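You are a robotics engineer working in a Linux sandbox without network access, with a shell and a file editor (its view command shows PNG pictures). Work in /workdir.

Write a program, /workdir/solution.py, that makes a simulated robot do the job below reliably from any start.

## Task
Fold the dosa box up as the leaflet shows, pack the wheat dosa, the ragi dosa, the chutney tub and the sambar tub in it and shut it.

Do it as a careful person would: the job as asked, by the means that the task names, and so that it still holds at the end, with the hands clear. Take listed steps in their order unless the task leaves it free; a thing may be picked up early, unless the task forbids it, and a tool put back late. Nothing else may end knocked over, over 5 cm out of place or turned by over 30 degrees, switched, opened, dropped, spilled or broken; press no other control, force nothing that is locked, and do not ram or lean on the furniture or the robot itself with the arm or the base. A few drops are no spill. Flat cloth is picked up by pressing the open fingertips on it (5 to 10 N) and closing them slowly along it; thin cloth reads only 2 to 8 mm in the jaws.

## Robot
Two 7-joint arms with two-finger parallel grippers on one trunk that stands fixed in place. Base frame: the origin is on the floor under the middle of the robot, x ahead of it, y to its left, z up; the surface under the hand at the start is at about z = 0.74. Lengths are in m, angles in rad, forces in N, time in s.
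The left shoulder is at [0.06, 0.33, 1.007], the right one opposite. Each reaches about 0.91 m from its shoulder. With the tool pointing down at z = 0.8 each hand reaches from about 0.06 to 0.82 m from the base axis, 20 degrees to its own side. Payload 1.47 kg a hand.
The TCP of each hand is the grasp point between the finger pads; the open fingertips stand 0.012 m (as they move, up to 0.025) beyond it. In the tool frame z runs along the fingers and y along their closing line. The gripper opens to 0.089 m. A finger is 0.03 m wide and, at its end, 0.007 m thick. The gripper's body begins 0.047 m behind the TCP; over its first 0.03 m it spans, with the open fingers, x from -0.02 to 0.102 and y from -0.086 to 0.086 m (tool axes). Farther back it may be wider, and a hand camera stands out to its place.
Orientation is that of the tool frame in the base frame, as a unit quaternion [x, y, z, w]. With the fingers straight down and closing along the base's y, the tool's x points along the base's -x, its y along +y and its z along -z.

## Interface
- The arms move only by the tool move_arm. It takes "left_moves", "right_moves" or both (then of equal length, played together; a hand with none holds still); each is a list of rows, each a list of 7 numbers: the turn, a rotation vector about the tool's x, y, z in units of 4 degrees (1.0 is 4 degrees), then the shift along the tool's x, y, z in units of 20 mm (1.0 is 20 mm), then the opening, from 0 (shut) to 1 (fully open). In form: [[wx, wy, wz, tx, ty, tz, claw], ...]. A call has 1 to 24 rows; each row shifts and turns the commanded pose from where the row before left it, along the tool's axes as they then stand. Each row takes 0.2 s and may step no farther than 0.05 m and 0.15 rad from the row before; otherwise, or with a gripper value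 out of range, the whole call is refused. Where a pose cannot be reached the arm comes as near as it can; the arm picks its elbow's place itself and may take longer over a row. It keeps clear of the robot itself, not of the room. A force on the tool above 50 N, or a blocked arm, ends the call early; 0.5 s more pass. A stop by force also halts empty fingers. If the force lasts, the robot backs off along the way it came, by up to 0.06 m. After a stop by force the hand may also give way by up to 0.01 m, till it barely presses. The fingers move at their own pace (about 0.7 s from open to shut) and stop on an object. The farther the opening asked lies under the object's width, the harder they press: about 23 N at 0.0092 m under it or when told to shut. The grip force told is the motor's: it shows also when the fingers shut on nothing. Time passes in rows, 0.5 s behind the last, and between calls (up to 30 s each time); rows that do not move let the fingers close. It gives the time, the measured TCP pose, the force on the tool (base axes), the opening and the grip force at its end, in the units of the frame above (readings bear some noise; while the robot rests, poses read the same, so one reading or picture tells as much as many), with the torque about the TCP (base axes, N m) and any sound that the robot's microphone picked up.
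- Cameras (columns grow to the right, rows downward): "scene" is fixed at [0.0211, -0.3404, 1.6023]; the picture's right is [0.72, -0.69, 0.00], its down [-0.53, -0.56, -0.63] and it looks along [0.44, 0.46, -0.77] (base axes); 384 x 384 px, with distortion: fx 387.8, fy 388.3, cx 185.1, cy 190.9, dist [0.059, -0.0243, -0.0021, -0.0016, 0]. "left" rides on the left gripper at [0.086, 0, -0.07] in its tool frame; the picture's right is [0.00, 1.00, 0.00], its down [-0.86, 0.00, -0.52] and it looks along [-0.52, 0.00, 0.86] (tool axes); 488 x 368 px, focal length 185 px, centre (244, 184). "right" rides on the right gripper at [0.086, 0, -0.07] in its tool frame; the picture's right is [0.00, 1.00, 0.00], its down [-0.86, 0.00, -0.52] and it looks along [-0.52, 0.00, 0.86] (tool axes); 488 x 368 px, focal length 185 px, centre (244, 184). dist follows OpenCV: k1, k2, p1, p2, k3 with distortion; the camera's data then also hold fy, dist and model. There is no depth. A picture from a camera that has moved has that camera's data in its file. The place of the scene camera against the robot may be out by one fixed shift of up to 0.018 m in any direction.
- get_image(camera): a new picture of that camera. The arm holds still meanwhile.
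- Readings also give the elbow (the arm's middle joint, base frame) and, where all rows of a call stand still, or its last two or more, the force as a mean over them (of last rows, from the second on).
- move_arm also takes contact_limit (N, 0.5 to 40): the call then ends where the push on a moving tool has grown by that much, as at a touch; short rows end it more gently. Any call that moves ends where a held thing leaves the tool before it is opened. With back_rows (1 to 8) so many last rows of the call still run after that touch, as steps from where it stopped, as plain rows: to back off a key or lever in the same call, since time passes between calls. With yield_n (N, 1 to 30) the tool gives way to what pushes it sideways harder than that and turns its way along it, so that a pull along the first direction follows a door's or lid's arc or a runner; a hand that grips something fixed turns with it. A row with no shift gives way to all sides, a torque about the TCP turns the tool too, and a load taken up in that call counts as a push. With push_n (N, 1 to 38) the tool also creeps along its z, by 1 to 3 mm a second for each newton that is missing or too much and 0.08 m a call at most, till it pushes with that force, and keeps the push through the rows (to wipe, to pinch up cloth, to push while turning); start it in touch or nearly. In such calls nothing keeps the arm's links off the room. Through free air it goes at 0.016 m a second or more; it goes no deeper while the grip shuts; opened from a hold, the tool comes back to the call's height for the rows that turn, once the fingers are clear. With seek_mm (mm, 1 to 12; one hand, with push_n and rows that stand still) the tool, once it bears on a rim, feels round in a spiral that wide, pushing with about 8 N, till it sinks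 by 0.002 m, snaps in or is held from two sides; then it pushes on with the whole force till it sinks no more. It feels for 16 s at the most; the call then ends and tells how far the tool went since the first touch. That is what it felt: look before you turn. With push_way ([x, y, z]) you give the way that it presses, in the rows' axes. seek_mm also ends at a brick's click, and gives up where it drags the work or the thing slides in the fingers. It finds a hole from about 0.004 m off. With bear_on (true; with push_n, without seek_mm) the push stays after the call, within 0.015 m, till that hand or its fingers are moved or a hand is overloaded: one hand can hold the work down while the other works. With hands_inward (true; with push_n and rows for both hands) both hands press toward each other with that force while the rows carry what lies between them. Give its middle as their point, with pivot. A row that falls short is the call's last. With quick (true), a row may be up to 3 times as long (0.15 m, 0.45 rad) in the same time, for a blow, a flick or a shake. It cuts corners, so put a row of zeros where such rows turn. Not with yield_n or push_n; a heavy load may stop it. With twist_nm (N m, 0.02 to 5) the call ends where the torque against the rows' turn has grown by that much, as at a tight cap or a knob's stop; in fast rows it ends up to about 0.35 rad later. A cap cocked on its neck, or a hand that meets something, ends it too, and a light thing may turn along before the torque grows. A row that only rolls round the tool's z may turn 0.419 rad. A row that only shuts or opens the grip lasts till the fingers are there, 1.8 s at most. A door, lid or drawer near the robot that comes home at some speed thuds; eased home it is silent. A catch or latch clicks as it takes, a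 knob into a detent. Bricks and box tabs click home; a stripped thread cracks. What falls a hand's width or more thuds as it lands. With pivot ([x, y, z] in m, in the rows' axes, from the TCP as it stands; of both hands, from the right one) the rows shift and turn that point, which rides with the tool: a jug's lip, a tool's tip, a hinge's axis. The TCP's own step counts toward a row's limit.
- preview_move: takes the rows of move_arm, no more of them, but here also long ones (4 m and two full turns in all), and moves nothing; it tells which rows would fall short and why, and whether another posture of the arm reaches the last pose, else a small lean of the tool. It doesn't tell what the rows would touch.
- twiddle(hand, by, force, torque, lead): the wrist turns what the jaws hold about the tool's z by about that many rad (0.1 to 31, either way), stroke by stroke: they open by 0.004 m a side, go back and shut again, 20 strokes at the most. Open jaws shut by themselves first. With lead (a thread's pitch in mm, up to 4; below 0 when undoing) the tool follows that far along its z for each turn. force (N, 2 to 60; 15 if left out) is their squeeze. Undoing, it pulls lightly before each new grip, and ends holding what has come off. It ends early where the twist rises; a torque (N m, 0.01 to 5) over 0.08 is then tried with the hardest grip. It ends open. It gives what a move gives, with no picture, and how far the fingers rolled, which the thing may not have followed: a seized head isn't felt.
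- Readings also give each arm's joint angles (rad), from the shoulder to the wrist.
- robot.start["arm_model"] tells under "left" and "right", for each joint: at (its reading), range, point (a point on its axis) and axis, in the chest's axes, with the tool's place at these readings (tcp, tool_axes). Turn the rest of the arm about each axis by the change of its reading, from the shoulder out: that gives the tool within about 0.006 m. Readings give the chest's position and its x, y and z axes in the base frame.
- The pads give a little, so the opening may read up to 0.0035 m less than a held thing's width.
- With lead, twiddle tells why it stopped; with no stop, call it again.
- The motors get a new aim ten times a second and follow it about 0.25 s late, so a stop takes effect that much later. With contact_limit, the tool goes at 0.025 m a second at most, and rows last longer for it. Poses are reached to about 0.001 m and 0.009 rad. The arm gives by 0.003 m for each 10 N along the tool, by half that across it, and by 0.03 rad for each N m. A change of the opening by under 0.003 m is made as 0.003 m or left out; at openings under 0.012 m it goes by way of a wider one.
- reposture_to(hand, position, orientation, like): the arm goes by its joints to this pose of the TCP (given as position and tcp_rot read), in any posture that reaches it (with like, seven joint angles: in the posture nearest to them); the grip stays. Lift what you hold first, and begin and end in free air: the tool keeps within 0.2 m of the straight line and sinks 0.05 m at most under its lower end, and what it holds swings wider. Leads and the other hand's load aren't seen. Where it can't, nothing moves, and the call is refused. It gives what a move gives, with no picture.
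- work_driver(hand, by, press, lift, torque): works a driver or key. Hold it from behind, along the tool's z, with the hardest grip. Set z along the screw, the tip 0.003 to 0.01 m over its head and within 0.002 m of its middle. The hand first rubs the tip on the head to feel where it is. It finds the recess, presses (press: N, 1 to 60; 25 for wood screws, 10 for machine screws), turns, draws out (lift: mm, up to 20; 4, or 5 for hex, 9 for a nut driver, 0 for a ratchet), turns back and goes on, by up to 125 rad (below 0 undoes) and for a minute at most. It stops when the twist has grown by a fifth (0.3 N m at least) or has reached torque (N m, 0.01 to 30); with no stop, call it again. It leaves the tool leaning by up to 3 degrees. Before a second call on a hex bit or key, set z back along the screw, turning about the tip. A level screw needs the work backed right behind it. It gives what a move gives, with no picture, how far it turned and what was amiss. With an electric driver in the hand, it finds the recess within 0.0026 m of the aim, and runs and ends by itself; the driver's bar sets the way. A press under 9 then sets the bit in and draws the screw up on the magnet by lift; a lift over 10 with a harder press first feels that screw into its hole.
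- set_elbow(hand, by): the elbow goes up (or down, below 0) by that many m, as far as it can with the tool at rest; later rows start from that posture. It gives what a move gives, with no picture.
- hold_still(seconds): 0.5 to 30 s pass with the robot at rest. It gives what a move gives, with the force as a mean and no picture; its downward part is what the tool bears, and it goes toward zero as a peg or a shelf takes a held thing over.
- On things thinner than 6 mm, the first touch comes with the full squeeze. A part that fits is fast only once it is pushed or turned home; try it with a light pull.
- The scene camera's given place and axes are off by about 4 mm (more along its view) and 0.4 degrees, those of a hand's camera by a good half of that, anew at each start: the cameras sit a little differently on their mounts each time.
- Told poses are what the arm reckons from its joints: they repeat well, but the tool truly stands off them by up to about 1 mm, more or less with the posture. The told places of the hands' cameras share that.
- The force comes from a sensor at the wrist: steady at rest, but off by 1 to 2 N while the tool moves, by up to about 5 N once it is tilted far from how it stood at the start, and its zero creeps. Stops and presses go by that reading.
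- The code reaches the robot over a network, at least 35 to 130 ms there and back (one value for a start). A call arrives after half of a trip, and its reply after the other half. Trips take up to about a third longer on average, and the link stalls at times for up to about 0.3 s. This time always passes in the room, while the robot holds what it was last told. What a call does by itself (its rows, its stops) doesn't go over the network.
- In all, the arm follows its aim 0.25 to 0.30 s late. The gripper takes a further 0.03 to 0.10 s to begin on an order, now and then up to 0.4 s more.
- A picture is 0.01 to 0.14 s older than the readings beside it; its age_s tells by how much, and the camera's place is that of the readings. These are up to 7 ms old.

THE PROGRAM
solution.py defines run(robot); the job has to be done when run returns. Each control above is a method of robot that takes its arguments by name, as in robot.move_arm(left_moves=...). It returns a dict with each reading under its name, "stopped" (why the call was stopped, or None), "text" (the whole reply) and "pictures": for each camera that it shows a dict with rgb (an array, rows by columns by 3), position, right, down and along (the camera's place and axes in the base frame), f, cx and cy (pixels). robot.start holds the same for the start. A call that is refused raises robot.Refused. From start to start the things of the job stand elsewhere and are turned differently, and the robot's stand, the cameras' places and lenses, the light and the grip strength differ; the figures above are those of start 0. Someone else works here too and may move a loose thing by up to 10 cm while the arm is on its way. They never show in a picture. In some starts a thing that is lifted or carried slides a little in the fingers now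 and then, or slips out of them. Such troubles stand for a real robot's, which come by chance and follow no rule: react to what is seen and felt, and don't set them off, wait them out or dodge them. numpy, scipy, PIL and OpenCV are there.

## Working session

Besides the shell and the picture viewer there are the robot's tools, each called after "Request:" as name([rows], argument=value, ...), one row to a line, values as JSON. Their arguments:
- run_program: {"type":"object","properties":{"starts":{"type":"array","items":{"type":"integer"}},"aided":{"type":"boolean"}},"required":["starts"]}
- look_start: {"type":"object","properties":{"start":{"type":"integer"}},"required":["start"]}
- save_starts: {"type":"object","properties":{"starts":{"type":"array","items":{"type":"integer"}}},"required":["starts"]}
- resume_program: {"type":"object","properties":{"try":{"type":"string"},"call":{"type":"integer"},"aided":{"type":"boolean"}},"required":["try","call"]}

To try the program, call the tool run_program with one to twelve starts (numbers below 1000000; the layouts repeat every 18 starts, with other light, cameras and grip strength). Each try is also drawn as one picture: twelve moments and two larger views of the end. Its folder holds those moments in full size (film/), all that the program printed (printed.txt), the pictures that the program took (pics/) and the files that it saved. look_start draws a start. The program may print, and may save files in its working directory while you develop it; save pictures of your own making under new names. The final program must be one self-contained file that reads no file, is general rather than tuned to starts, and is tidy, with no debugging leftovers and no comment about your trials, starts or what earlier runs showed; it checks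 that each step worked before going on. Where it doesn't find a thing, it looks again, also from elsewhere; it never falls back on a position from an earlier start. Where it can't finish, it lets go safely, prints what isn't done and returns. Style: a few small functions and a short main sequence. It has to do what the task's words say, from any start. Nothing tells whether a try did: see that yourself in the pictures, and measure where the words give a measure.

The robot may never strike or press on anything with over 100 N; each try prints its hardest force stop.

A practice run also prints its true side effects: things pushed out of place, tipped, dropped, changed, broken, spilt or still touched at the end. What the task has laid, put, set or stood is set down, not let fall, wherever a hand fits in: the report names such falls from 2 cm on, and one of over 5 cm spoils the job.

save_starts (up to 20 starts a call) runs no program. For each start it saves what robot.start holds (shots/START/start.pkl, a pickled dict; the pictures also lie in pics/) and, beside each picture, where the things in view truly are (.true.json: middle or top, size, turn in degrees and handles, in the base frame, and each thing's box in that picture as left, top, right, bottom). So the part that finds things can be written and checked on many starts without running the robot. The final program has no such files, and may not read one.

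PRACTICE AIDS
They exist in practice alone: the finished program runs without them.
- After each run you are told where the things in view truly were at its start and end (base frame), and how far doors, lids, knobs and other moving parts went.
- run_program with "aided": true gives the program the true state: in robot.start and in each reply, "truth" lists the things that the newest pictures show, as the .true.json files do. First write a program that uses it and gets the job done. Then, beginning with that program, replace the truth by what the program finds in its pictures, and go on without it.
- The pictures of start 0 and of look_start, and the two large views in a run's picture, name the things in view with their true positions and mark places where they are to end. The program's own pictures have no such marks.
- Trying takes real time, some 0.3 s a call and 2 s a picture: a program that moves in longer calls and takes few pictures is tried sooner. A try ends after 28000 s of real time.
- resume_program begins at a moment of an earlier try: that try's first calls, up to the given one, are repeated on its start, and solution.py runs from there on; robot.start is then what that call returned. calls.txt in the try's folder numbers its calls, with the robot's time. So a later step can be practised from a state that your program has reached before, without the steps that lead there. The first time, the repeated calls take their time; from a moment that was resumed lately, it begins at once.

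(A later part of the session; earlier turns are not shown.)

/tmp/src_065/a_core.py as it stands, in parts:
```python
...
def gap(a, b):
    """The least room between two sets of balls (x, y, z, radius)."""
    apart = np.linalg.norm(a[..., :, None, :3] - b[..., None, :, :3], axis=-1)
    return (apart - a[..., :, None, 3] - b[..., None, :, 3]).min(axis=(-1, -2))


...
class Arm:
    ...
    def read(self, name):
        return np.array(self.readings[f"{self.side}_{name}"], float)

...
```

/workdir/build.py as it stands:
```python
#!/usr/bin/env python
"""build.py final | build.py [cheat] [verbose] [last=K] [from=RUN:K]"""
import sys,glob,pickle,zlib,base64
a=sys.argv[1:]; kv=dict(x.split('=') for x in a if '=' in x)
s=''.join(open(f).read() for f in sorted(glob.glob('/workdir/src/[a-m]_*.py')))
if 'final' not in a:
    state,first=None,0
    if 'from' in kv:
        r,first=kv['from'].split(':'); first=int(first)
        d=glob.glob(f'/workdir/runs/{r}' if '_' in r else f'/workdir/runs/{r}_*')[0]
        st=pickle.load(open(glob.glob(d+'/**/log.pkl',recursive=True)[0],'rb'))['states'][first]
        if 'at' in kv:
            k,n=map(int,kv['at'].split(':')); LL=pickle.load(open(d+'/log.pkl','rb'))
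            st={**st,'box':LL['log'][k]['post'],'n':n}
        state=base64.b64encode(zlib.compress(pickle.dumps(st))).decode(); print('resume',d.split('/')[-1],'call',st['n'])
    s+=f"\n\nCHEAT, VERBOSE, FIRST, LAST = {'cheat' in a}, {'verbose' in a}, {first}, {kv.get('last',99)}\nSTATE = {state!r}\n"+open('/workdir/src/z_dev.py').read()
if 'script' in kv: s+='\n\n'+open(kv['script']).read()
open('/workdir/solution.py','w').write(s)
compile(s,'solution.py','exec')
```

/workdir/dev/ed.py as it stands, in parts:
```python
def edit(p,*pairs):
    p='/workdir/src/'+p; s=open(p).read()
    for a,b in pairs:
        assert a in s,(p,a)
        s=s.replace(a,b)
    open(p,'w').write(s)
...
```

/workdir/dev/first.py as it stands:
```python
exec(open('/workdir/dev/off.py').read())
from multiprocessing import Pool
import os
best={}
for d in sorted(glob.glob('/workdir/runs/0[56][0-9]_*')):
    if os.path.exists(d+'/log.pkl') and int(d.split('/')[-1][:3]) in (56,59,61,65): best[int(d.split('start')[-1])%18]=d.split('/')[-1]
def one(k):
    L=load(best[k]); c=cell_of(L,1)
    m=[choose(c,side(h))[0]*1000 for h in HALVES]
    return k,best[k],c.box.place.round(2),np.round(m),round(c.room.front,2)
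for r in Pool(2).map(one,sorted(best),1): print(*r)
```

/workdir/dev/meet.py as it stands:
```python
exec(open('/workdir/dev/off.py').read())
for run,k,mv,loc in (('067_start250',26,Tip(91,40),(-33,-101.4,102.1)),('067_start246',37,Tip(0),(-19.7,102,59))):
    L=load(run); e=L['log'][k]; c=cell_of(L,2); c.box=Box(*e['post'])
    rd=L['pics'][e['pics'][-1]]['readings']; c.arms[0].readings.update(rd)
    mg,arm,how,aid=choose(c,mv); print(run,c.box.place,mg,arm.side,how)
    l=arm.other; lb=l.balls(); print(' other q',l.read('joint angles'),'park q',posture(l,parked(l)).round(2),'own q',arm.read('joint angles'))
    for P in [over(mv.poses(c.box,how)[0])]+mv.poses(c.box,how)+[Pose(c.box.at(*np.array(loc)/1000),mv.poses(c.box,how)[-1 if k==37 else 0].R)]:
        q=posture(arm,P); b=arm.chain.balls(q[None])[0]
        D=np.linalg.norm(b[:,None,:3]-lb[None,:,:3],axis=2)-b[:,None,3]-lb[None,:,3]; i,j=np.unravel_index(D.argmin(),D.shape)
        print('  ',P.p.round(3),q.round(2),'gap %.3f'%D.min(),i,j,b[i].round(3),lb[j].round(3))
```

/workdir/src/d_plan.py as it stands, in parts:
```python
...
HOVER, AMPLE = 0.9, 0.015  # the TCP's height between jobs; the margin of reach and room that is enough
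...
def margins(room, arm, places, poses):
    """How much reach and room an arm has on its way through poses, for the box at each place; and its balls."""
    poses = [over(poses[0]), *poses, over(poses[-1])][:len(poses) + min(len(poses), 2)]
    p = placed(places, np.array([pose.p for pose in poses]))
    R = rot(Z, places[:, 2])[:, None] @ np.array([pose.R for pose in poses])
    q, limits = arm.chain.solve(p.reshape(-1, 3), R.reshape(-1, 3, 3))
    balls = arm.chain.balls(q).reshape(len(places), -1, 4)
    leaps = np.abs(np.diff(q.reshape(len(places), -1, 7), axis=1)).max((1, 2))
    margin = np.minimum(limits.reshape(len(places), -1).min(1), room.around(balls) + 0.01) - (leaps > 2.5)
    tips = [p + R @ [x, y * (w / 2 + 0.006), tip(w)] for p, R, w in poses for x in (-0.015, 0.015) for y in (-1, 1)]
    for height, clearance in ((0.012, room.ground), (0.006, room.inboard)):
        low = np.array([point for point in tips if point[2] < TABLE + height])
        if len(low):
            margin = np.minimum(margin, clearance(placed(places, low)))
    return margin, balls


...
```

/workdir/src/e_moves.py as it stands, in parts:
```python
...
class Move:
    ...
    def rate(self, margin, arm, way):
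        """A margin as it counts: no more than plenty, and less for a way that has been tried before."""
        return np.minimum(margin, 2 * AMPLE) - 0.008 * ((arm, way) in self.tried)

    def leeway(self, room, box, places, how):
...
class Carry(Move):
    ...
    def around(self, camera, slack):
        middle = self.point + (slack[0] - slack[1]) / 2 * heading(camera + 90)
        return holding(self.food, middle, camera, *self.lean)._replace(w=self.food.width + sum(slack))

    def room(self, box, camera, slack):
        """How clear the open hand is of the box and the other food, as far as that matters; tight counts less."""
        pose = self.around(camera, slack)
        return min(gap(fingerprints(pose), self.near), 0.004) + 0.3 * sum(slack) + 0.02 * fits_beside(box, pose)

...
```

```bash
cd /workdir && cat dev/ed.py && python - <<'E'
exec(open('/workdir/dev/ed.py').read())
edit('d_plan.py',("""    margin = np.minimum(limits.reshape(len(places), -1).min(1), room.around(balls) + 0.01) - (leaps > 2.5)
""","""    aloof = gap(balls, np.array([[*arm.other.chain.shoulder, 0.175]]))  # from the other arm's bulky shoulder
    margin = np.min([limits.reshape(len(places), -1).min(1), room.around(balls) + 0.01, aloof], 0) - (leaps > 2.5)
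"""))
edit('e_moves.py',("""        return np.minimum(margin, 2 * AMPLE) - 0.008 * ((arm, way) in self.tried)
""","""        tries = min(self.tried.count((arm, way)), 2)
        return np.minimum(margin, (2 - tries) * AMPLE) - 0.008 * (tries > 0)
"""))
E
./build.py && cat dev/off.py | head -60; OMP_NUM_THREADS=1 python dev/meet.py; OMP_NUM_THREADS=1 python dev/first.py
```

```text
def edit(p,*pairs):
    p='/workdir/src/'+p; s=open(p).read()
    for a,b in pairs:
        assert a in s,(p,a)
        s=s.replace(a,b)
    open(p,'w').write(s)
def between(p,a,b,new):
    p='/workdir/src/'+p; s=open(p).read(); i=s.index(a); j=s.index(b,i) if b else len(s)
    open(p,'w').write(s[:i]+new+s[j:])
"""offline helpers: run the program's vision on saved pictures"""
import json,pickle,glob,sys,time
for _f in sorted(glob.glob('/workdir/src/[a-m]_*.py')): exec(open(_f).read())
np.set_printoptions(suppress=True,linewidth=160)
class FakeRobot:
    class Refused(Exception): pass
    def __init__(self,start): self.start=start
    def get_image(self,camera): return {'pictures':self.start['pictures'],'text':''}
def arms_of(st):
    rb=FakeRobot(st); rd=dict(st); L,R=Arm(rb,rd,'left'),Arm(rb,rd,'right'); L.other,R.other=R,L
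    return L,R
def shot(k):
    st=pickle.load(open(f'/workdir/shots/{k}/start.pkl','rb'))
    T={t['name']:t for cc in ('scene','left','right') for t in json.load(open(f'/workdir/shots/{k}/pics/000_{cc}.true.json'))['things']}
    return st,T
def draw(view,box,rgb,k=2,marks=True):
    im=cv2.resize(np.ascontiguousarray(rgb[...,::-1]),None,fx=k,fy=k,interpolation=cv2.INTER_CUBIC)
    pt=lambda p:tuple(np.round((p+.5)*k-.5).astype(int).tolist())
    P=box.rim(); s=view.shows(P)
    for p in view.pixels(P)[s]: cv2.circle(im,pt(p),1,(255,0,0),-1)
    if marks:
        for p in matches(view,box,3)[2]: cv2.circle(im,pt(p),1,(0,0,255),-1)
    return im
def sheet(ims,cols,out='/tmp/m.png'):
    ims=list(ims)+[ims[0]*0]*(-len(ims)%cols)
    cv2.imwrite(out,np.vstack([np.hstack(ims[i:i+cols]) for i in range(0,len(ims),cols)]))
def load(run):
    d=glob.glob(f'/workdir/runs/{run}')[0] if '_' in run else glob.glob(f'/workdir/runs/{run}_*')[0]
    return pickle.load(open(d+'/log.pkl','rb'))
def cell_of(L,k):
    st=L['states'][k]; c=Cell(FakeRobot({**L['start'],**st['start']}))
    c.box=Box(*st['box'])
    if st['room']: c.room=Room.__new__(Room); vars(c.room).update(st['room']); vars(c.room).setdefault('things',np.minimum(c.room.board,c.room.tall))
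    for a,(m,w) in zip(c.arms,st['arms']): a.mount=m
    return c
def view_of(L,i,mounts=None):
    p=L['pics'][i]; pic={**p['picture'],'rgb':cv2.imdecode(p['picture']['rgb'],1)}
    st={**L['start'],**p['readings'],'pictures':{p['side']:pic}}
    arms=dict(zip(HALVES,arms_of(st))); a=arms[p['side']]
    if mounts: a.mount=mounts[p['side']]
    if 'white' not in L: L['white']={}
    if p['side'] not in L['white']:
        L['white'][p['side']]=None
        L['white'][p['side']]=view_of(L,[q['side'] for q in L['pics']].index(p['side'])).arm.white
    a.white=L['white'][p['side']]
    v=View(a); v.rgb=pic['rgb']; v.truth=p['truth']
    return v
def entry(L,k):
    e=L['log'][k]; return e,[view_of(L,i,e['mounts']) for i in e['pics']]
def plan_map(cell,boxes,size=2):
    r=cell.room; im=np.full(r.board.shape+(3,),255,np.uint8); im[r.board<0]=(80,140,200); im[r.tall<0]=(90,90,90)
    im[Room.CELLS[...,0]<r.front]=(200,200,200)
    im=cv2.resize(im,None,fx=size,fy=size,interpolation=cv2.INTER_NEAREST)
    for b,col in zip(boxes,[(0,0,0),(0,0,255),(0,160,0),(255,0,0),(255,0,255)]):
        for p in b.rim():
            i,j=((p-Room.CELLS[0,0])/Room.CELL*size)[:2]; cv2.circle(im,(int(j),int(i)),0,col,-1)
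    return np.ascontiguousarray(im[::-1,::-1][20*size:200*size,50*size:-50*size])
0 061_start234 [  0.45   0.21 -15.17] [30. 29.] 0.22
1 065_start271 [ 0.57  0.18 98.16] [-30.  10.] 0.42
2 065_start236 [  0.45   0.2  -32.81] [30. 22.] 0.27
3 065_start237 [ 0.47  0.21 -0.75] [30. 30.] 0.22
4 065_start238 [  0.55   0.22 -13.27] [30. 30.] 0.27
5 065_start239 [0.54 0.16 5.69] [30. 24.] 0.28
6 065_start240 [  0.51   0.19 -28.05] [30. 24.] 0.27
7 065_start241 [  0.49   0.21 -31.62] [30. 28.] 0.32
8 065_start242 [ 0.39  0.2  -7.24] [27. 17.] 0.22
9 065_start243 [ 0.43  0.2  -2.05] [30. 29.] 0.28
10 061_start226 [  0.43   0.11 -11.41] [30. 30.] 0.27
11 059_start191 [0.49 0.17 1.61] [30. -8.] 0.27
12 059_start210 [ 0.47  0.2  -2.67] [30. 15.] 0.28
13 061_start229 [  0.46   0.16 -12.42] [30. 22.] 0.28
14 059_start194 [0.44 0.01 4.54] [30.  0.] 0.22
15 061_start231 [ 0.49  0.16 -9.64] [30. 30.] 0.22
16 061_start232 [  0.44   0.14 -15.88] [30. 30.] 0.28
17 061_start233 [  0.52   0.2  -27.82] [30. 12.] 0.27Traceback (most recent call last):
  File "/workdir/dev/meet.py", line 5, in <module>
    mg,arm,how,aid=choose(c,mv); print(run,c.box.place,mg,arm.side,how)
                                                          ^^^^^^^^
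AttributeError: 'NoneType' object has no attribute 'side'
```

```bash
cd /workdir && cat src/b_box.py src/c_see.py; ls runs | tail -40
```

```text
# ---------------------------------------------------------------- the box

Panel = namedtuple("Panel", "parent hinge out outline")  # as it lies in the flat blank
SIDE, END, WALL = 0.1015, 0.0865, 0.048  # the base's half width and half length, the walls' height
HALVES = {"left": 1, "right": -1}


def mirrored(*corners):
    return [*corners, *[(u, -v) for u, v in corners[::-1]]]


PANELS = {
    "base": Panel(None, (END, 0), 180, mirrored((-END, SIDE), (END, SIDE))),
    "front wall": Panel("base", (-END, 0), 180, mirrored((-0.1345, SIDE), (-END, SIDE))),
    "wall top": Panel("front wall", (-0.1345, 0), 180, mirrored((-0.1415, 0.0985), (-0.1345, 0.0985))),
    "inner wall": Panel("wall top", (-0.1415, 0), 180, mirrored(
        (-0.1877, 0.039), (-0.1905, 0.04), (-0.1905, 0.072), (-0.1877, 0.073), (-0.1877, 0.0962), (-0.1415, 0.0985))),
    "back wall": Panel("base", (END, 0), 0, mirrored((END, SIDE), (0.1345, SIDE))),
    "lid": Panel("back wall", (0.1345, 0), 0, mirrored((0.1345, 0.0965), (0.297, 0.0965))),
    "flap": Panel("lid", (0.297, 0), 0, mirrored((0.297, 0.0925), (0.3375, 0.0805))),
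}
for half, g in HALVES.items():
    for name, parent, hinge, out, outline in (
            ("side", "base", (0, SIDE), 90, ((-0.0835, SIDE), (0.083, SIDE), (0.083, 0.15), (-0.0835, 0.15))),
            ("front ear", half + " side", (-0.0835, 0), 180,
             ((-0.0835, 0.105), (-0.1425, 0.105), (-0.1425, 0.138), (-0.1225, 0.148), (-0.0835, 0.148))),
            ("back ear", half + " side", (0.083, 0), 0,
             ((0.083, 0.105), (0.138, 0.105), (0.138, 0.138), (0.118, 0.148), (0.083, 0.148))),
            ("wing", "lid", (0.2275, 0.0965), 90,
             ((0.14, 0.0965), (0.147, 0.1125), (0.16, 0.125), (0.181, 0.1365), (0.277, 0.1365), (0.292, 0.0965)))):
        PANELS[f"{half} {name}"] = Panel(parent, (hinge[0], g * hinge[1]), g * out, [(u, g * v) for u, v in outline])


class Box:
    """The box at a place (x, y, yaw) with the angles of its folds; the base's is that of tipping over backward."""

    def __init__(self, place=(0, 0, 0), folds=()):
        self.place, self.folds = np.array(place, float), dict(folds)
        self.o, self.R = np.r_[self.place[:2], TABLE], rot(Z, self.place[2])

    def at(self, u, v, z):
        return self.o + self.R @ [u, v, z]

    def attitude(self, camera, lean_to=0.0, lean=0.0):
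        return self.R @ attitude(camera, lean_to, lean)

    def folded(self, folds):
        return Box(self.place, {**self.folds, **dict(folds)})

    def is_shut(self):
        return self.folds.get("back wall", 0) + self.folds.get("lid", 0) > 150

    def can_slide(self):
        """Whether a side stands up, clear of the lid, by which to take it."""
        return not self.is_shut() and any(self.folds.get(half + " side", 0) > 70 for half in HALVES)

    def frames(self):
        """For each panel the turn and the shift that take it from the flat blank to where it is."""
        frames = {None: (self.R, self.o)}
        for name, panel in PANELS.items():
            R, shift = frames[panel.parent]
            turn = rot(heading(panel.out - 90), self.folds[name]) if self.folds.get(name) else np.eye(3)
            hinge = np.r_[panel.hinge, CARD / 2]
            frames[name] = R @ turn, shift + R @ (hinge - turn @ hinge)
        return frames

    def points(self, panels, flat):
        """Where points of the flat blank are, each on the panel of that number."""
        turns, shifts = map(np.array, zip(*list(self.frames().values())[1:]))
        return np.einsum("nij,nj->ni", turns[panels], flat) + shifts[panels]

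    def rim(self):
        return self.points(RIM.panel, RIM.point)

    def front_edge(self):
        """Points along the base's front crease, as it lies on the table."""
        return np.array([self.at(-END, v, 0) for v in np.linspace(-SIDE, SIDE, 31)])

    def balls(self):
        return np.c_[self.rim()[::3], np.zeros(len(RIM.panel[::3]))]


def sample_rims():
    """Points round each panel: its number, the point, the rim's direction and whether it is a cut edge."""
    samples = []
    for number, (name, panel) in enumerate(PANELS.items()):
        corners = np.c_[panel.outline, np.full(len(panel.outline), CARD / 2)]
        creases = [p for other, p in PANELS.items() if other == name != "base" or p.parent == name]
        for a, b in zip(corners, np.roll(corners, -1, 0)):
            cut = all(np.abs(([a, b] - np.r_[p.hinge, 0]) @ heading(p.out)).max() > 0.001 for p in creases)
            n = max(1, round(np.linalg.norm(b - a) / 0.007))
            samples += [(number, a + (k + 0.5) / n * (b - a), unit(b - a), cut) for k in range(n)]
    return namedtuple("Rim", "panel point along cut")(*map(np.array, zip(*samples)))


RIM = sample_rims()


# ---------------------------------------------------------------- seeing

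TABLE_COLOUR = np.array([0.846, 1, 0.926])  # as against white card


def white_of(rgb):
    """The colour that white card has in this picture, judged by the green table."""
    pixels, white = cv2.blur(rgb, (5, 5))[::3, ::3].reshape(-1, 3), np.ones(3)
    for _ in range(8):
        r, g, b = (pixels / white).T
        table = (g * g > 1.14 * r * b) & (np.abs(np.log(r / b)) < 0.45) & (pixels[:, 1] > 30)
        white = np.median(pixels[table] / pixels[table, 1:2], axis=0) / TABLE_COLOUR
    return white


class View:
    """A hand camera's picture, split into the colour measures that tell the things apart."""

    def __init__(self, arm):
        picture = arm.call("get_image", camera=arm.side)["pictures"][arm.side]
        self.arm, self.eye = arm, np.array(picture["position"])
        self.axes = np.array([picture[k] for k in ("right", "down", "along")])
        self.f, self.centre = picture["f"], np.array([picture["cx"], picture["cy"]])
        rgb = cv2.GaussianBlur(picture["rgb"].astype(np.float32), (0, 0), 0.7) + 4
        self.shape = rgb.shape[:2]
        if arm.white is None:
            arm.white = white_of(rgb)
        r, g, b = np.moveaxis(rgb / arm.white * arm.white.mean(), 2, 0)
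        self.light, self.green, self.brown = g, 2 * g - r - b, r - b
        self.tint, self.warmth = np.log(g * g / r / b), np.log(r / b)
        self.table = ((cv2.blur(self.tint, (3, 3)) > 0.125) & (np.abs(self.warmth) < 0.4)).astype(np.float32)
        p, R, w = arm.pose()
        fingers = np.array([(0, k * y, z, radius) for k in (-1, 1) for y, z, radius in (
            (w / 2 + 0.003, tip(w) - 0.008, 0.018), (w / 2 + 0.007, tip(w) - 0.03, 0.02),
            (w / 2 + 0.012, tip(w) - 0.055, 0.023), (w / 4 + 0.035, -0.05, 0.025))])
        self.screens = np.r_[np.c_[p + fingers[:, :3] @ R.T, fingers[:, 3]], arm.other.balls()]

    def frame(self):
        """The camera's place and axes, put right by what is known of its mount."""
        axes = Rot.from_rotvec(self.arm.mount[3:]).as_matrix() @ self.axes
        return self.eye + self.arm.mount[:3] @ self.axes, axes

    def pixels(self, points):
        eye, axes = self.frame()
        local = (points - eye) @ axes.T
        return self.f * local[..., :2] / np.maximum(local[..., 2:], 0.01) + self.centre

    def on_plane(self, pixels, z):
        eye, axes = self.frame()
        rays = np.c_[(pixels - self.centre) / self.f, np.ones(len(pixels))] @ axes
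        return eye + rays * (z - eye[2]) / np.minimum(rays[:, 2:], -0.05)

    def shows(self, points):
        """Which points lie in the picture, hidden by neither hand."""
        pixels, rays = self.pixels(points), points - self.eye
        inside = np.all((pixels > 3) & (pixels < np.subtract(self.shape[::-1], (4, 55))), axis=1)
        balls = self.screens[:, :3] - self.eye
        nearest = np.clip(rays @ balls.T / np.sum(rays ** 2, 1)[:, None], 0, 1)[..., None] * rays[:, None]
        return inside & np.all(np.linalg.norm(nearest - balls, axis=2) > self.screens[:, 3], axis=1)

    def shadow(self, box):
        """The pixels that the box covers."""
        mask, frames = np.zeros(self.shape, np.uint8), box.frames()
        for name, panel in PANELS.items():
            R, shift = frames[name]
            corners = np.array([(u, v, z) for u, v in panel.outline for z in (0, CARD)]) @ R.T + shift
            pixels = np.clip(self.pixels(corners), -2e4, 2e4)
            cv2.fillConvexPoly(mask, cv2.convexHull(np.round(pixels * 16).astype(np.int32)), 1, shift=4)
        return mask


def sample(image, pixels, outside=0.0):
    return map_coordinates(image, np.moveaxis(pixels[..., ::-1], -1, 0), order=1, cval=outside)


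def rim_in(view, box, chosen):
    """The chosen rim points that show: their numbers, their pixels and the directions across the rim."""
    points = box.rim()[chosen]
    pixels = view.pixels(points)
    along = unit(view.pixels(box.points(RIM.panel, RIM.point + 0.002 * RIM.along)[chosen]) - pixels)
    shown = view.shows(points)
    return np.flatnonzero(chosen)[shown], pixels[shown], along[shown, ::-1] * [1, -1]


def profiles(image, pixels, across, offsets):
    """The image along short lines across a rim."""
    lines = pixels[:, None] + offsets[:, None] * across[:, None]
    along = across[:, None, ::-1] * [1, -1]
    return np.mean([sample(image, lines + k * along) for k in (-1.5, 0, 1.5)], axis=0)


def outline_marks(view, box, offsets):
    """Rim points that stand against the background, and how well the table begins at each offset from them."""
    numbers, pixels, across = rim_in(view, box, RIM.panel >= 0)
    mask = view.shadow(box).astype(np.float32)
    across = across * np.sign(sample(mask, pixels - 4 * across) - sample(mask, pixels + 4 * across))[:, None]
    faces = np.array([RIM.point[numbers] + k * CARD / 2 * Z for k in (-1, 1)])
    outer = np.argmax([np.sum(view.pixels(box.points(RIM.panel[numbers], f)) * across, 1) for f in faces], axis=0)
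    flat = faces[outer, np.arange(len(numbers))]
    pixels = view.pixels(box.points(RIM.panel[numbers], flat))
    keep = sample(mask, pixels + 1.8 * across) < 0.3
    pixels, across = pixels[keep], across[keep]
    rise = profiles(view.green, pixels, across, offsets + 1.2) - profiles(view.green, pixels, across, offsets - 1.2)
    rise *= profiles(view.table, pixels, across, offsets + 3)
    rise *= profiles(view.warmth, pixels, across, offsets - 5) < 0.4
    usual = np.clip(0.075 * profiles(view.light, pixels, across, offsets + 3), 4, 8)
    return RIM.panel[numbers][keep], flat[keep], pixels, across, rise / usual


def edge_marks(view, box, offsets):
    """Rim points on raised cut edges, and how well the brown flutes show at each offset from them."""
    numbers, pixels, across = rim_in(view, box, RIM.cut & (box.rim()[:, 2] > TABLE + 0.025))
    a, b, c = (profiles(view.brown, pixels, across, offsets + k) for k in (-4, 0, 4))
    return RIM.panel[numbers], RIM.point[numbers], pixels, across, (b - np.maximum(a, c)) / 8


def matches(view, box, reach):
    """The box's rim points that are found within reach: panels, flat points, found pixels and directions."""
    offsets, found = np.arange(-reach, reach + 0.1, 0.25), []
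    for marks in (outline_marks, edge_marks):
        panels, flat, pixels, across, strength = marks(view, box, offsets)
        best = np.argmax(strength * (1 - 0.3 * (offsets / reach) ** 2), axis=1)
        good = (strength[np.arange(len(best)), best] > 1) & (np.abs(offsets[best]) < reach)
        found.append([a[good] for a in (panels, flat, pixels + offsets[best, None] * across, across)])
    return [np.concatenate(parts) for parts in zip(*found)]


def fit(views, box, calibrate=False):
    """The box's place and folds, and on request the cameras' mounts, that best explain the pictures."""
    names = [name for name, angle in box.folds.items() if angle % 90 and name != "base"]
    arms = list({view.arm.side: view.arm for view in views}.values()) if calibrate else []
    guess = np.concatenate([box.place, [box.folds[name] for name in names], np.zeros(6 * len(arms))])
    doubt = np.r_[0.005, 0.005, 2, [2.0] * len(names), [0.002, 0.002, 0.003, 0.004, 0.004, 0.004] * len(arms)]

    def state(x):
        values = guess + x * doubt
        for arm, mount in zip(arms, values[3 + len(names):].reshape(-1, 6)):
            arm.mount = mount
        folds = {**box.folds, **dict(zip(names, values[3:]))}
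        if folds.get("base", 0) > 1:
            folds["base"] = folds["back wall"]
        return Box(values[:3], folds)

    def misses(x, found):
        trial = state(x)
        off = np.concatenate([np.sum((view.pixels(trial.points(panels, flat)) - pixels) * across, 1)
                              for view, (panels, flat, pixels, across) in zip(views, found)])
        return np.r_[np.sign(off) * np.sqrt(np.log1p(off ** 2 / loose ** 2)) * loose, x]

    x = np.zeros(len(guess))
    for reach in (12, 6, 3):
        loose = reach / 4
        x = least_squares(misses, x, args=([matches(view, state(x), reach) for view in views],), max_nfev=8).x
    return state(x)


def agreement(views, box):
    """Of the rim's points that tell for or against the box being there, the share that tells for it."""
    good, bad = 0, 5
    for view in views:
        pixels, across = outline_marks(view, box, np.zeros(1))[2:4]
        solid = sample(view.shadow(box), pixels - 6 * across) > 0
        table_in, table_out = (sample(view.table, pixels + k * across) > 0.5 for k in (-3, 3))
        light_in, light_out = (sample(view.light, pixels + k * across, 1.0) for k in (-3, 3))
        flutes = edge_marks(view, box, np.arange(-1, 1.1))[-1]
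        good += np.sum(solid & table_out & ~table_in) + np.sum(flutes.max(1, initial=0) > 1.3)
        bad += np.sum(solid & (table_in | ~table_out & (np.abs(light_out / light_in - 1) < 0.1)))
    return good / (good + bad)


def search(views, box, span):
    """The place within span (x, y, yaw) of the box's at which its outline suits the pictures best."""
    inner, outer = [], []
    for view in views:
        mask = view.shadow(box)
        wide, narrow = cv2.dilate(mask, np.ones((11, 11))), cv2.erode(mask, np.ones((9, 9)))
        for rings, shape in ((inner, narrow), (outer, wide)):
            ring = np.concatenate(cv2.findContours(shape, cv2.RETR_EXTERNAL, cv2.CHAIN_APPROX_NONE)[0])[::8, 0]
            rings.append((view.on_plane(ring, TABLE) - box.o) @ box.R)

    def scores(places):
        total = 0
        for view, *rings in zip(views, inner, outer):
            card = (1 - view.table) * (np.abs(view.warmth) < 0.3) * (view.light > np.median(view.light[view.table > 0]))
            for ring, image in zip(rings, (card, view.table)):
                pixels = view.pixels(placed(places, ring + TABLE * Z))
                total = total + sample(cv2.blur(image.astype(np.float32), (7, 7)), pixels, 0.3).mean(1)
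        return total

    coarse = grid(box.place, span, (0.02, 0.02, 8))
    likely = coarse[np.argsort(-scores(coarse))[:12]]
    fine = np.concatenate([grid(place, (0.01, 0.01, 4), (0.005, 0.005, 2)) for place in likely])
    return Box(fine[np.argmax(scores(fine))], box.folds)


def grid(middle, span, step):
    ticks = [np.arange(-round(a / b), round(a / b) + 1) * b for a, b in zip(span, step)]
    return middle + np.array(list(product(*ticks)))


def placed(places, points):
    """Points that are given for a box at the origin, for the box at each of these places."""
    return points @ rot(Z, places[:, 2]).transpose(0, 2, 1) + (places * LEVEL)[:, None]


def support(view, box):
    """How much of a picture speaks for the box's rims, less what speaks against them."""
    total = -0.02 * np.sum(view.table * view.shadow(box))
    for marks in (outline_marks, edge_marks):
        _, _, pixels, _, strength = marks(view, box, np.arange(-1.5, 1.6))
        crowd = np.maximum(1 - np.linalg.norm(pixels[:, None] - pixels, axis=2) / 7, 0).sum(1)
        total += np.sum((np.clip(strength.max(1, initial=0), 0, 1.5) - 0.4) / crowd)
    return total


def scan(views, box, trials):
    """The box with that set of folds which the pictures support best, and how clearly they do."""
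    angles = np.array([list(folds.values()) for folds in trials])
    boxes = [box.folded(zip(trials[0], row + 0.01 * (row != 90))) for row in angles]
    merits = np.array([sum(support(view, trial) for view in views) for trial in boxes])
    surprise = np.abs(angles - [box.folds.get(name, 0) for name in trials[0]]).max(1)
    best = np.argmax(merits - np.minimum(surprise / 10, 2))
    return boxes[best], merits[best] - merits[np.abs(angles - angles[best]).max(1) > 15].max(initial=-99)


def blobs(mask, least):
    """The outlines of a mask's patches, the largest first."""
    mask = cv2.morphologyEx(mask.astype(np.uint8), cv2.MORPH_OPEN, np.ones((least, least)))
    outlines = cv2.findContours(mask, cv2.RETR_EXTERNAL, cv2.CHAIN_APPROX_NONE)[0]
    return sorted(outlines, key=cv2.contourArea, reverse=True)


class Room:
    """The table from above: how far each spot is from the board, from what stands tall and from any thing."""

    CELL = 0.005
    CELLS = grid(np.array([0.55, 0, TABLE]), (0.55, 0.9, 0), (CELL, CELL, 1)).reshape(221, 361, 3)

    def __init__(self, views, box, earlier=None):
        table, wood, covered = np.zeros((3, *self.CELLS.shape[:2]), bool)
        if earlier:
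            wood |= earlier.board < 0  # it stays where the table does not show
        for view in views:
            pixels = view.pixels(self.CELLS)
            shown = view.shows(self.CELLS.reshape(-1, 3)).reshape(table.shape)
            table |= shown & (sample(view.table, pixels) > 0.5)
            wood |= shown & (sample(view.warmth, pixels) > 0.35)
            covered |= sample(cv2.dilate(view.shadow(box), np.ones((9, 9))), pixels) > 0
        self.front = self.CELLS[np.argmax(cv2.erode(table.astype(np.uint8), np.ones((1, 41))).any(1)), 0, 0]
        beyond = self.CELLS[..., 0] > self.front + 0.01
        patches = blobs(wood & ~table & beyond, 3)
        if not patches:
            raise Trouble("the board is not in view")
        board = cv2.fillConvexPoly(np.zeros(table.shape, np.uint8), cv2.convexHull(patches[0]), 1)
        self.board_middle = self.CELLS[board > 0].mean(0)
        tall = beyond & ~table & ~covered & (cv2.dilate(board, np.ones((7, 7))) == 0)
        tall = cv2.morphologyEx(tall.astype(np.uint8), cv2.MORPH_OPEN, np.ones((5, 5)))
        self.board, self.things = self.field(board), self.field(board | tall)
        _, labels, stats, _ = cv2.connectedComponentsWithStats(tall)
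        food = (stats[labels, cv2.CC_STAT_AREA] * self.CELL ** 2 < 0.012) & (self.board < 0.3)
        self.tall = self.field(tall * ~food)

    def field(self, mask):
        return (distance_transform_edt(mask == 0) - distance_transform_edt(mask)) * self.CELL

    def distance(self, field, points):
        return sample(field, ((points - self.CELLS[0, 0]) / self.CELL)[..., 1::-1], outside=0.1)

    def around(self, balls):
        """The least room between these balls and the leaflet or the walls."""
        return np.min(self.distance(self.tall, balls[..., :3]) - balls[..., 3], axis=-1)

    def ground(self, points):
        """How far these points are from all else that is on the table."""
        return self.distance(self.things, points).min(-1)

    def inboard(self, points):
        """How far these points are from the table's front edge."""
        return points[..., 0].min(-1) - self.front


# A food's colour weighs tint and warmth. Its levels are the least that its rim has under glare, the least
# that its core has and the most that a rim can ask for. The grip is in N; the spot is its place in the tray.
Food = namedtuple("Food", "length width height colour levels grip spot")
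FOODS = {
    "wheat dosa": Food(0.128, 0.033, 0.031, (1, 0.5), (0.33, 0.45, 0.62), 2.5, (0.003, 0.055)),
    "ragi dosa": Food(0.128, 0.033, 0.031, (-1, 0.15), (0.04, 0.08, 0.12), 2.5, (0.003, 0.006)),
    "chutney tub": Food(0.051, 0.051, 0.034, (1, -0.4), (0.1, 0.5, 0.8), 6, (0.037, -0.052)),
    "sambar tub": Food(0.051, 0.051, 0.034, (-1.2, 1), (0.42, 0.74, 1.05), 6, (-0.028, -0.052)),
}


def food_outline(view, food, point, turn):
    """The pixels round a lying roll or a standing tub."""
    a = np.arange(0, 360, 20)
    if food.length > food.width:
        ends = [np.c_[a * 0 + k * food.length, food.width * cos(a), food.height * (1 + sin(a))] / 2 for k in (-1, 1)]
    else:
        rings = (0.42 * food.width, 0), (food.width / 2, food.height)
        ends = [np.c_[r * cos(a), r * sin(a), a * 0 + z] for r, z in rings]
    return cv2.convexHull(view.pixels(point + np.concatenate(ends) @ rot(Z, turn).T).astype(np.float32))


def in_tray(box, point):
    return np.all(np.abs((point - box.o) @ box.R)[:2] < (END, SIDE))


def explain(view, food, patch, room, box):
    """How well a food would cover this patch of a picture, and where it would then lie."""
    def middle(outline, z):
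        flat = view.on_plane(outline[:, 0], z + food.height / 2)[:, :2].astype(np.float32)
        (_, size, turn), m = cv2.minAreaRect(flat), cv2.moments(1000 * flat)
        return np.array([m["m10"], m["m01"], 0]) / max(1000 * m["m00"], 1e-9) + z * Z, turn + 90 * (size[1] > size[0])

    spot = middle(patch, TABLE)[0][None]
    if min(room.distance(room.tall, spot)[0], room.inboard(spot), 0.6 - np.linalg.norm(spot - box.o)) < 0:
        return 0, None, None
    under = CARD if in_tray(box, spot[0]) else BOARD if room.distance(room.board, spot)[0] < 0 else 0
    seen, turn = middle(patch, TABLE + under)
    point = 2 * seen - middle(food_outline(view, food, seen, turn), seen[2])[0]
    outline = food_outline(view, food, point, turn)
    shared = cv2.intersectConvexConvex(outline, patch)[0]
    return shared / (cv2.contourArea(outline) + cv2.contourArea(patch) - shared), point, turn


def find_food(view, food, room, box):
    """The middle of a food's underside and the heading of its length, or None."""
    colour = cv2.blur((food.colour[0] * view.tint + food.colour[1] * view.warmth) * (view.light > 22), (5, 5))
    faint, core, strong = food.levels
    found = []
    for level in np.linspace(faint, strong, 10):
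        for patch in blobs(colour > level, 4)[:8]:
            hull = cv2.convexHull(patch)
            if np.mean(colour[cv2.fillConvexPoly(np.zeros(view.shape, np.uint8), hull, 1) > 0] > core) > 0.03:
                overlap, *place = explain(view, food, hull.astype(np.float32), room, box)
                if overlap > 0.7:
                    found.append((overlap - np.interp(level, (faint, core), (0.12, 0)), place))
    return max(found, key=lambda trial: trial[0], default=(0, None))[1]
061_start233
061_start234
061_start235
061_start253
062_start235
063_start235
064_start235
065_start217
065_start235
065_start236
065_start237
065_start238
065_start239
065_start240
065_start241
065_start242
065_start243
065_start253
065_start271
066_start180
066_start182
066_start199
066_start225
066_start232
066_start237
066_start239
066_start243
067_start244
067_start245
067_start246
067_start247
067_start248
067_start249
067_start250
067_start251
067_start252
067_start263
067_start266
067_start289
068_start250
```

```bash
cd /workdir && OMP_NUM_THREADS=1 timeout 570 python dev/plan_test.py 061_start234 065_start271 065_start236 065_start237 065_start238 065_start239 067_start246 065_start241 065_start242 065_start243 067_start244 067_start245 065_start240 067_start247 067_start248 067_start249 067_start250 067_start251
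```

```text
065_start271 [ 0.57  0.18 98.16] front 0.42
   right side 10l [0.49 0.02 20; 30 7s] left side 12l Ears 17l Ears 13r [0.65 0.08 32; 30 1s] front wall 22r Roll 19r [0.49 -0.01 23; 30 1s] Tip 16l left wing 8l [0.59 0.08 110; 30 2s] right wing 9l flap 12l Tip 30r [0.55 0.07 104; 30 0s] whe 28(3:1,(0.0095, 0.0095)) rag 30(3:6,(0.0095, 0.0095)) chu 0(19:0,(0.0095, 0.0095)) sam 26(19:0,(0.0095, 0.0095)) Shut 30l
061_start234 [  0.45   0.21 -15.17] front 0.22
   left side 30l [0.51 0.20 -27; 29 9s] right side 19r Ears 15l Ears 23r front wall 15l Roll 19l [0.47 0.34 -63; 29 4s] Tip 30l left wing 20l right wing 24r flap 15r Tip 30l [0.34 0.16 15; 29 2s] whe 25(3:-4,(0.0095, 0.0095)) rag 30(3:181,(0.0095, 0.0095)) chu 30(19:30,(0.0095, 0.0095)) sam 29(19:30,(0.0095, 0.0095)) Shut 15l
065_start236 [  0.45   0.2  -32.81] front 0.27
   left side 30l [0.49 0.20 -39; 30 11s] right side 30r Ears 16l Ears 18r front wall 16l Roll 19l [0.46 0.29 -66; 30 4s] Tip 28l left wing 24l right wing 16r flap 30r Tip 30l [0.37 0.17 18; 30 3s] whe 30(3:128,(0.0095, 0.0095)) rag 30(3:133,(0.0095, 0.0095)) chu 30(19:30,(0.0095, 0.0095)) sam 30(19:30,(0.0095, 0.0095)) Shut 16l
065_start237 [ 0.47  0.21 -0.75] front 0.22
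   left side 30l [0.51 0.20 -28; 30 13s] right side 21r Ears 16l Ears 21r front wall 17l Roll 19l [0.46 0.33 -61; 29 5s] Tip 26l left wing 24l right wing 15r flap 18r Tip 29l [0.38 0.20 23; 28 3s] whe 25(3:218,(0.0095, 0.0095)) rag 29(3:223,(0.0095, 0.0095)) chu 30(19:0,(0.0095, 0.0095)) sam 30(19:30,(0.0095, 0.0095)) Shut 16l
065_start238 [  0.55   0.22 -13.27] front 0.27
   left side 30l [0.52 0.20 -28; 30 9s] right side 22r Ears 18l Ears 19r front wall 16l Roll 19l [0.46 0.33 -61; 30 5s] Tip 29l left wing 24l right wing 16r flap 17r Tip 30l [0.37 0.19 23; 28 2s] whe 26(3:226,(0.0095, 0.0095)) rag 30(3:51,(0.0095, 0.0095)) chu 24(19:60,(0.0095, 0.0095)) sam 30(19:30,(0.0095, 0.0095)) Shut 17l
065_start239 [0.54 0.16 5.69] front 0.28
   left side 30l [0.54 0.17 -27; 30 11s] right side 17r Ears 20l Ears 18r front wall 17l Roll 19l [0.47 0.33 -63; 30 4s] Tip 30l left wing 21l right wing 23r flap 22r Tip 30l [0.37 0.18 21; 28 3s] whe 30(3:12,(0.0095, 0.0095)) rag 30(3:17,(0.0095, 0.0095)) chu 30(19:30,(0.0095, 0.0095)) sam 27(19:30,(0.0095, 0.0095)) Shut 17l
067_start246 [ 0.47  0.2  -2.68] front 0.27
   left side 30l [0.50 0.21 -30; 30 10s] right side 19r Ears 16l Ears 28r front wall 16l Roll 19l [0.48 0.35 -66; 30 4s] Tip 30l left wing 17l right wing 30r flap 15r Tip 30l [0.36 0.17 18; 29 2s] whe 30(3:173,(0.0095, 0.0095)) rag 30(3:178,(0.0095, 0.0095)) chu 30(19:30,(0.0095, 0.0095)) sam 30(19:30,(0.0095, 0.0095)) Shut 15l
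065_start241 [  0.49   0.21 -31.62] front 0.32
   left side 30l [0.55 0.19 -35; 30 8s] right side 23r Ears 20l Ears 16r front wall 18l Roll 19l [0.40 0.38 -59; 30 4s] Tip 30l left wing 22l right wing 27r flap 22r Tip 30l [0.40 0.21 -20; 30 2s] whe 3(3:-35,(0.0095, 0.0095)) rag 30(3:150,(0.0095, 0.0095)) chu 30(19:0,(0.0095, 0.0095)) sam 30(19:0,(0.0095, 0.0095)) [0.40 0.25 -47; 30 0s] Shut 15r
065_start242 [ 0.39  0.2  -7.24] front 0.22
   left side 27l [0.49 0.18 -34; 30 14s] right side 18r Ears 16l Ears 27r front wall 15l Roll 19l [0.40 0.32 -58; 30 4s] Tip 30l left wing 28l right wing 16r flap 30r Tip 30l [0.35 0.14 14; 27 2s] whe 30(4:119,(0.0095, 0.0095)) rag 30(3:124,(0.0095, 0.0095)) chu 30(19:30,(0.0095, 0.0095)) sam 30(19:30,(0.0095, 0.0095)) Shut 16l
065_start243 [ 0.43  0.2  -2.05] front 0.28
   left side 30l [0.51 0.21 -29; 30 11s] right side 19r Ears 17l Ears 23r front wall 16l Roll 19l [0.40 0.37 -56; 30 3s] Tip 30l left wing 21l right wing 17r flap 15r Tip 30l [0.36 0.17 19; 26 1s] whe 30(3:182,(0.0095, 0.0095)) rag 30(3:187,(0.0095, 0.0095)) chu 30(19:30,(0.0095, 0.0095)) sam 30(19:30,(0.0095, 0.0095)) Shut 16l
067_start245 [0.49 0.18 1.52] front 0.27
   left side 30l [0.51 0.21 -28; 30 10s] right side 19r Ears 17l Ears 19r front wall 17l Roll 19l [0.47 0.35 -64; 28 4s] Tip 30l left wing 19l right wing 21r flap 18r Tip 30l [0.37 0.18 20; 28 2s] whe 30(3:33,(0.0095, 0.0095)) rag 30(3:38,(0.0095, 0.0095)) chu 30(19:30,(0.0095, 0.0095)) sam 30(19:30,(0.0095, 0.0095)) Shut 16l
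067_start244 [  0.43   0.11 -11.62] front 0.28
   left side 30l [0.50 0.11 -33; 30 16s] right side 24r Ears 16l Ears 30r front wall 17l Roll 24l [0.42 0.22 -66; 30 4s] Tip 24l left wing 17l right wing 16r flap 18r Tip 30l [0.40 0.18 -42; 30 2s] whe 25(3:126,(0.0095, 0.0095)) rag 30(3:131,(0.0095, 0.0095)) chu 30(19:0,(0.0095, 0.0095)) sam 30(19:0,(0.0095, 0.0095)) Shut 15r
065_start240 [  0.51   0.19 -28.05] front 0.27
   left side 30l [0.51 0.21 -28; 30 7s] right side 26r Ears 16l Ears 22r front wall 16l Roll 19l [0.35 0.14 8; 30 4s] Tip 30l left wing 30l right wing 16r flap 13l Tip 30l [0.35 0.14 14; 30 1s] whe 30(3:49,(0.0095, 0.0095)) rag 30(3:54,(0.0095, 0.0095)) chu 30(19:30,(0.0095, 0.0095)) sam 30(19:30,(0.0095, 0.0095)) Shut 17l
067_start247 [  0.46   0.16 -12.52] front 0.27
   left side 30l [0.52 0.17 -25; 30 8s] right side 22r Ears 15l Ears 23r front wall 17l Roll 19l [0.45 0.34 -61; 28 4s] Tip 30l left wing 23l right wing 18r flap 15r Tip 26l [0.38 0.19 23; 28 2s] whe 30(3:209,(0.0095, 0.0095)) rag 30(3:34,(0.0095, 0.0095)) chu 30(19:30,(0.0095, 0.0095)) sam 25(19:30,(0.0095, 0.0095)) Shut 16l
067_start248 [0.44 0.01 4.53] front 0.22
   left side 30l [0.50 0.02 -28; 30 16s] right side 17r Ears 15l Ears 29r front wall 19l Roll 24l [0.40 0.09 -34; 30 3s] Tip 30r left wing 30l right wing 18r flap 21r Tip 30r [0.44 0.10 -43; 30 1s] whe 30(4:86,(0.0095, 0.0095)) rag 30(4:91,(0.0095, 0.0095)) chu 23(19:210,(0.0095, 0.0095)) sam 30(19:210,(0.0095, 0.0095)) Shut 18r
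067_start249 [ 0.49  0.16 -9.57] front 0.22
   left side 30l [0.49 0.16 -34; 30 11s] right side 25r Ears 16l Ears 30r front wall 16l Roll 19l [0.48 0.32 -64; 29 4s] Tip 30l left wing 17l right wing 19r flap 26r Tip 30l [0.35 0.16 17; 29 2s] whe 30(4:104,(0.0095, 0.0095)) rag 30(4:109,(0.0095, 0.0095)) chu 25(19:150,(0.0095, 0.0095)) sam 29(19:120,(0.0095, 0.0095)) Shut 18l
067_start250 [  0.44   0.14 -16.3 ] front 0.27
   left side 30l [0.50 0.14 -34; 30 15s] right side 26r Ears 17l Ears 30r front wall 16l Roll 20l [0.45 0.23 -67; 30 4s] Tip 16l left wing 17l right wing 17r flap 30r Tip 30l [0.41 0.19 -43; 30 2s] whe 15(4:71,(0.0095, 0.0095)) rag 30(4:76,(0.0095, 0.0095)) chu 30(19:0,(0.0095, 0.0095)) sam 30(19:0,(0.0095, 0.0095)) Shut 17r
067_start251 [  0.52   0.2  -27.73] front 0.27
   left side 30l [0.51 0.20 -31; 30 9s] right side 18r Ears 18l Ears 26r front wall 17l Roll 19l [0.48 0.33 -64; 30 4s] Tip 30l left wing 21l right wing 22r flap 23r Tip 30l [0.37 0.18 20; 29 2s] whe 28(3:234,(0.0095, 0.0095)) rag 30(3:59,(0.0095, 0.0095)) chu 30(19:30,(0.0095, 0.0095)) sam 30(19:30,(0.0095, 0.0095)) Shut 16l
```

```bash
cd /workdir && ./build.py && cat dev/brief.sh && cat src/z_dev.py | head -120
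```

```text
#!/bin/bash
# brief log: drop call lines and the tray's constant folds
grep -v "^      #" runs/$1/log.txt | sed -E 's/ (fw|wt|iw|ls|rs|lfe|rfe|lbe|rbe) (8|9)[0-9](\/(8|9)[0-9])?//g' | cut -c1-${2:-170}


# ================================================================ development hooks (not in the final program)
import pickle, base64, time, traceback, zlib
np.set_printoptions(suppress=True, linewidth=200, precision=4)
STD = ("time", "left_", "right_", "chest", "stops so far", "taken", "left joints allow", "right joints allow")
LOG, PICS = [], []


import builtins
TAIL = []


def print(*a):
    text = " ".join(map(str, a))
    with open("log.txt", "a") as f:
        f.write(text + "\n")
    if not text.startswith("      #"):
        TAIL.append(text)


class Spy:
    def __init__(self, robot, start, n):
        self.robot, self.start, self.n, self.Refused, self.t = robot, start, n, robot.Refused, 0
        self.last = dict(start)

    def __getattr__(self, name):
        def call(**kw):
            try:
                r = getattr(self.robot, name)(**kw)
            except self.Refused as e:
                self.n += 1
                print("   #%d REFUSED %s %s %s" % (self.n, name, str(e)[:300], kw if name != "move_arm" else ""))
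                raise
            self.n += 1
            self.last.update(r)
            self.t = self.last.get("time", 0)
            odd = [l for l in r["text"].split("\n") if l and not l.startswith(STD) and "as much as was asked" not in l]
            if odd and name != "get_image":
                print("   #%d" % self.n, " | ".join(odd)[:230])
            if name == "move_arm":
                for s in HALVES:
                    if s + "_moves" in kw and CELL:
                        b = CELL[0].box
                        print("      #%d %s" % (self.n, s[0]), np.round((np.array(r[s + "_position"]) - b.o) @ b.R * 1000, 1), np.round(np.array(r[s + "_ft_force"]) @ b.R, 1), "w %.1f" % (r[s + "_grip_width"] * 1000), "g %.1f" % r[s + "_gripper_force"], "o", np.round(np.array(r[("left" if s == "right" else "right") + "_ft_force"]) @ b.R))
            if name == "get_image":
                PICS.append(dict(n=self.n, side=kw["camera"], picture=r["pictures"][kw["camera"]], truth=things(r),
                                 readings={k: v for k, v in self.last.items() if k not in ("pictures", "truth", "text")}))
            return r
        return call


def things(r):
    t = r.get("truth") or []
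    t = t["things"] if isinstance(t, dict) else t
    return {x["name"].replace("dosa box ", "").replace("lid ", ""): x for x in t}


def short(name):
    return "".join(w[0] for w in name.split()) if name != "base" else "TIP"


def true_box(box, pics):
    T = {}
    for p in pics:
        T.update(p["truth"])
    folds = {k: v["now"] for k, v in T.items() if "now" in v}
    if "dosa box" not in T:
        return None, folds
    b = T["dosa box"]
    if b["tilt"] > 3 and "lid" not in T:
        return None, folds
    if b["tilt"] > 3:
        ax = T["lid"]["axis"]
        yaw = np.degrees(np.arctan2(ax[1], ax[0])) + 90
        place = np.array(T["lid"]["pivot"]) - 0.1345 * heading(yaw)
        folds["base"] = b["tilt"]
    else:
        yaw, place = b["yaw"] + 90, np.array(b["centre"])
        far = [T[k]["pivot"] for k in ("flap", "wall top") if k in T and abs(T[k]["pivot"][2] - 0.7415) < 0.002]
        if far:
            d = (np.array(far[0]) - place)[:2]
            a = np.degrees(np.arctan2(d[1], d[0]))
            yaw += (a - yaw + 90) % 180 - 90
    return np.r_[place[:2], box.place[2] + (yaw - box.place[2] + 180) % 360 - 180], folds


def report(cell, tag, pics):
    b = cell.box
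    place, folds = true_box(b, pics)
    err = "" if place is None else "err %s" % np.round(np.r_[(np.r_[(b.place - place)[:2], 0] @ b.R)[:2] * 1000, (b.place - place)[2]], 1)
    names = [k for k in PANELS if b.folds.get(k, 0) or abs(folds.get(k, 0)) > 1.5]
    print("  #%d t%.0f %s (%.3f %.3f %.1f) %s " % (SPY[0].n, SPY[0].t, tag, *b.place, err) + " ".join(
        "%s %.0f%s" % (short(k), b.folds.get(k, 0), "/%.0f" % folds[k] if k in folds else "") for k in names))
    if CHEAT and place is not None:
        cell.box = Box(place, {**b.folds, **{k: a + 0.01 for k, a in folds.items() if b.folds.get(k, 0) % 90 or abs(a - b.folds.get(k, 0)) > 6}})


def watched(f, tag):
    def g(cell, *a, **kw):
        k, prior, t0 = len(PICS), cell.box, time.process_time()
        entry = dict(tag=tag, prior=(prior.place, prior.folds), doubts=a[1] if tag == "track" and len(a) > 1 else a[0] if tag == "survey" and a else [],
                     mounts={arm.side: arm.mount.copy() for arm in cell.arms})
        try:
            out = f(cell, *a, **kw)
        except Trouble as e:
            print("   !!", tag, e)
            out = None
            if not (CHEAT and tag == "track"):
                raise
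        finally:
            entry.update(pics=list(range(k, len(PICS))), post=(cell.box.place, cell.box.folds))
            LOG.append(entry)
            report(cell, "%s[%d]" % (tag, len(LOG) - 1), PICS[k:])
        if CHEAT and tag == "track":
            return np.linalg.norm((cell.box.place - prior.place) * [1, 1, 0.003])
        return out
    return g
```

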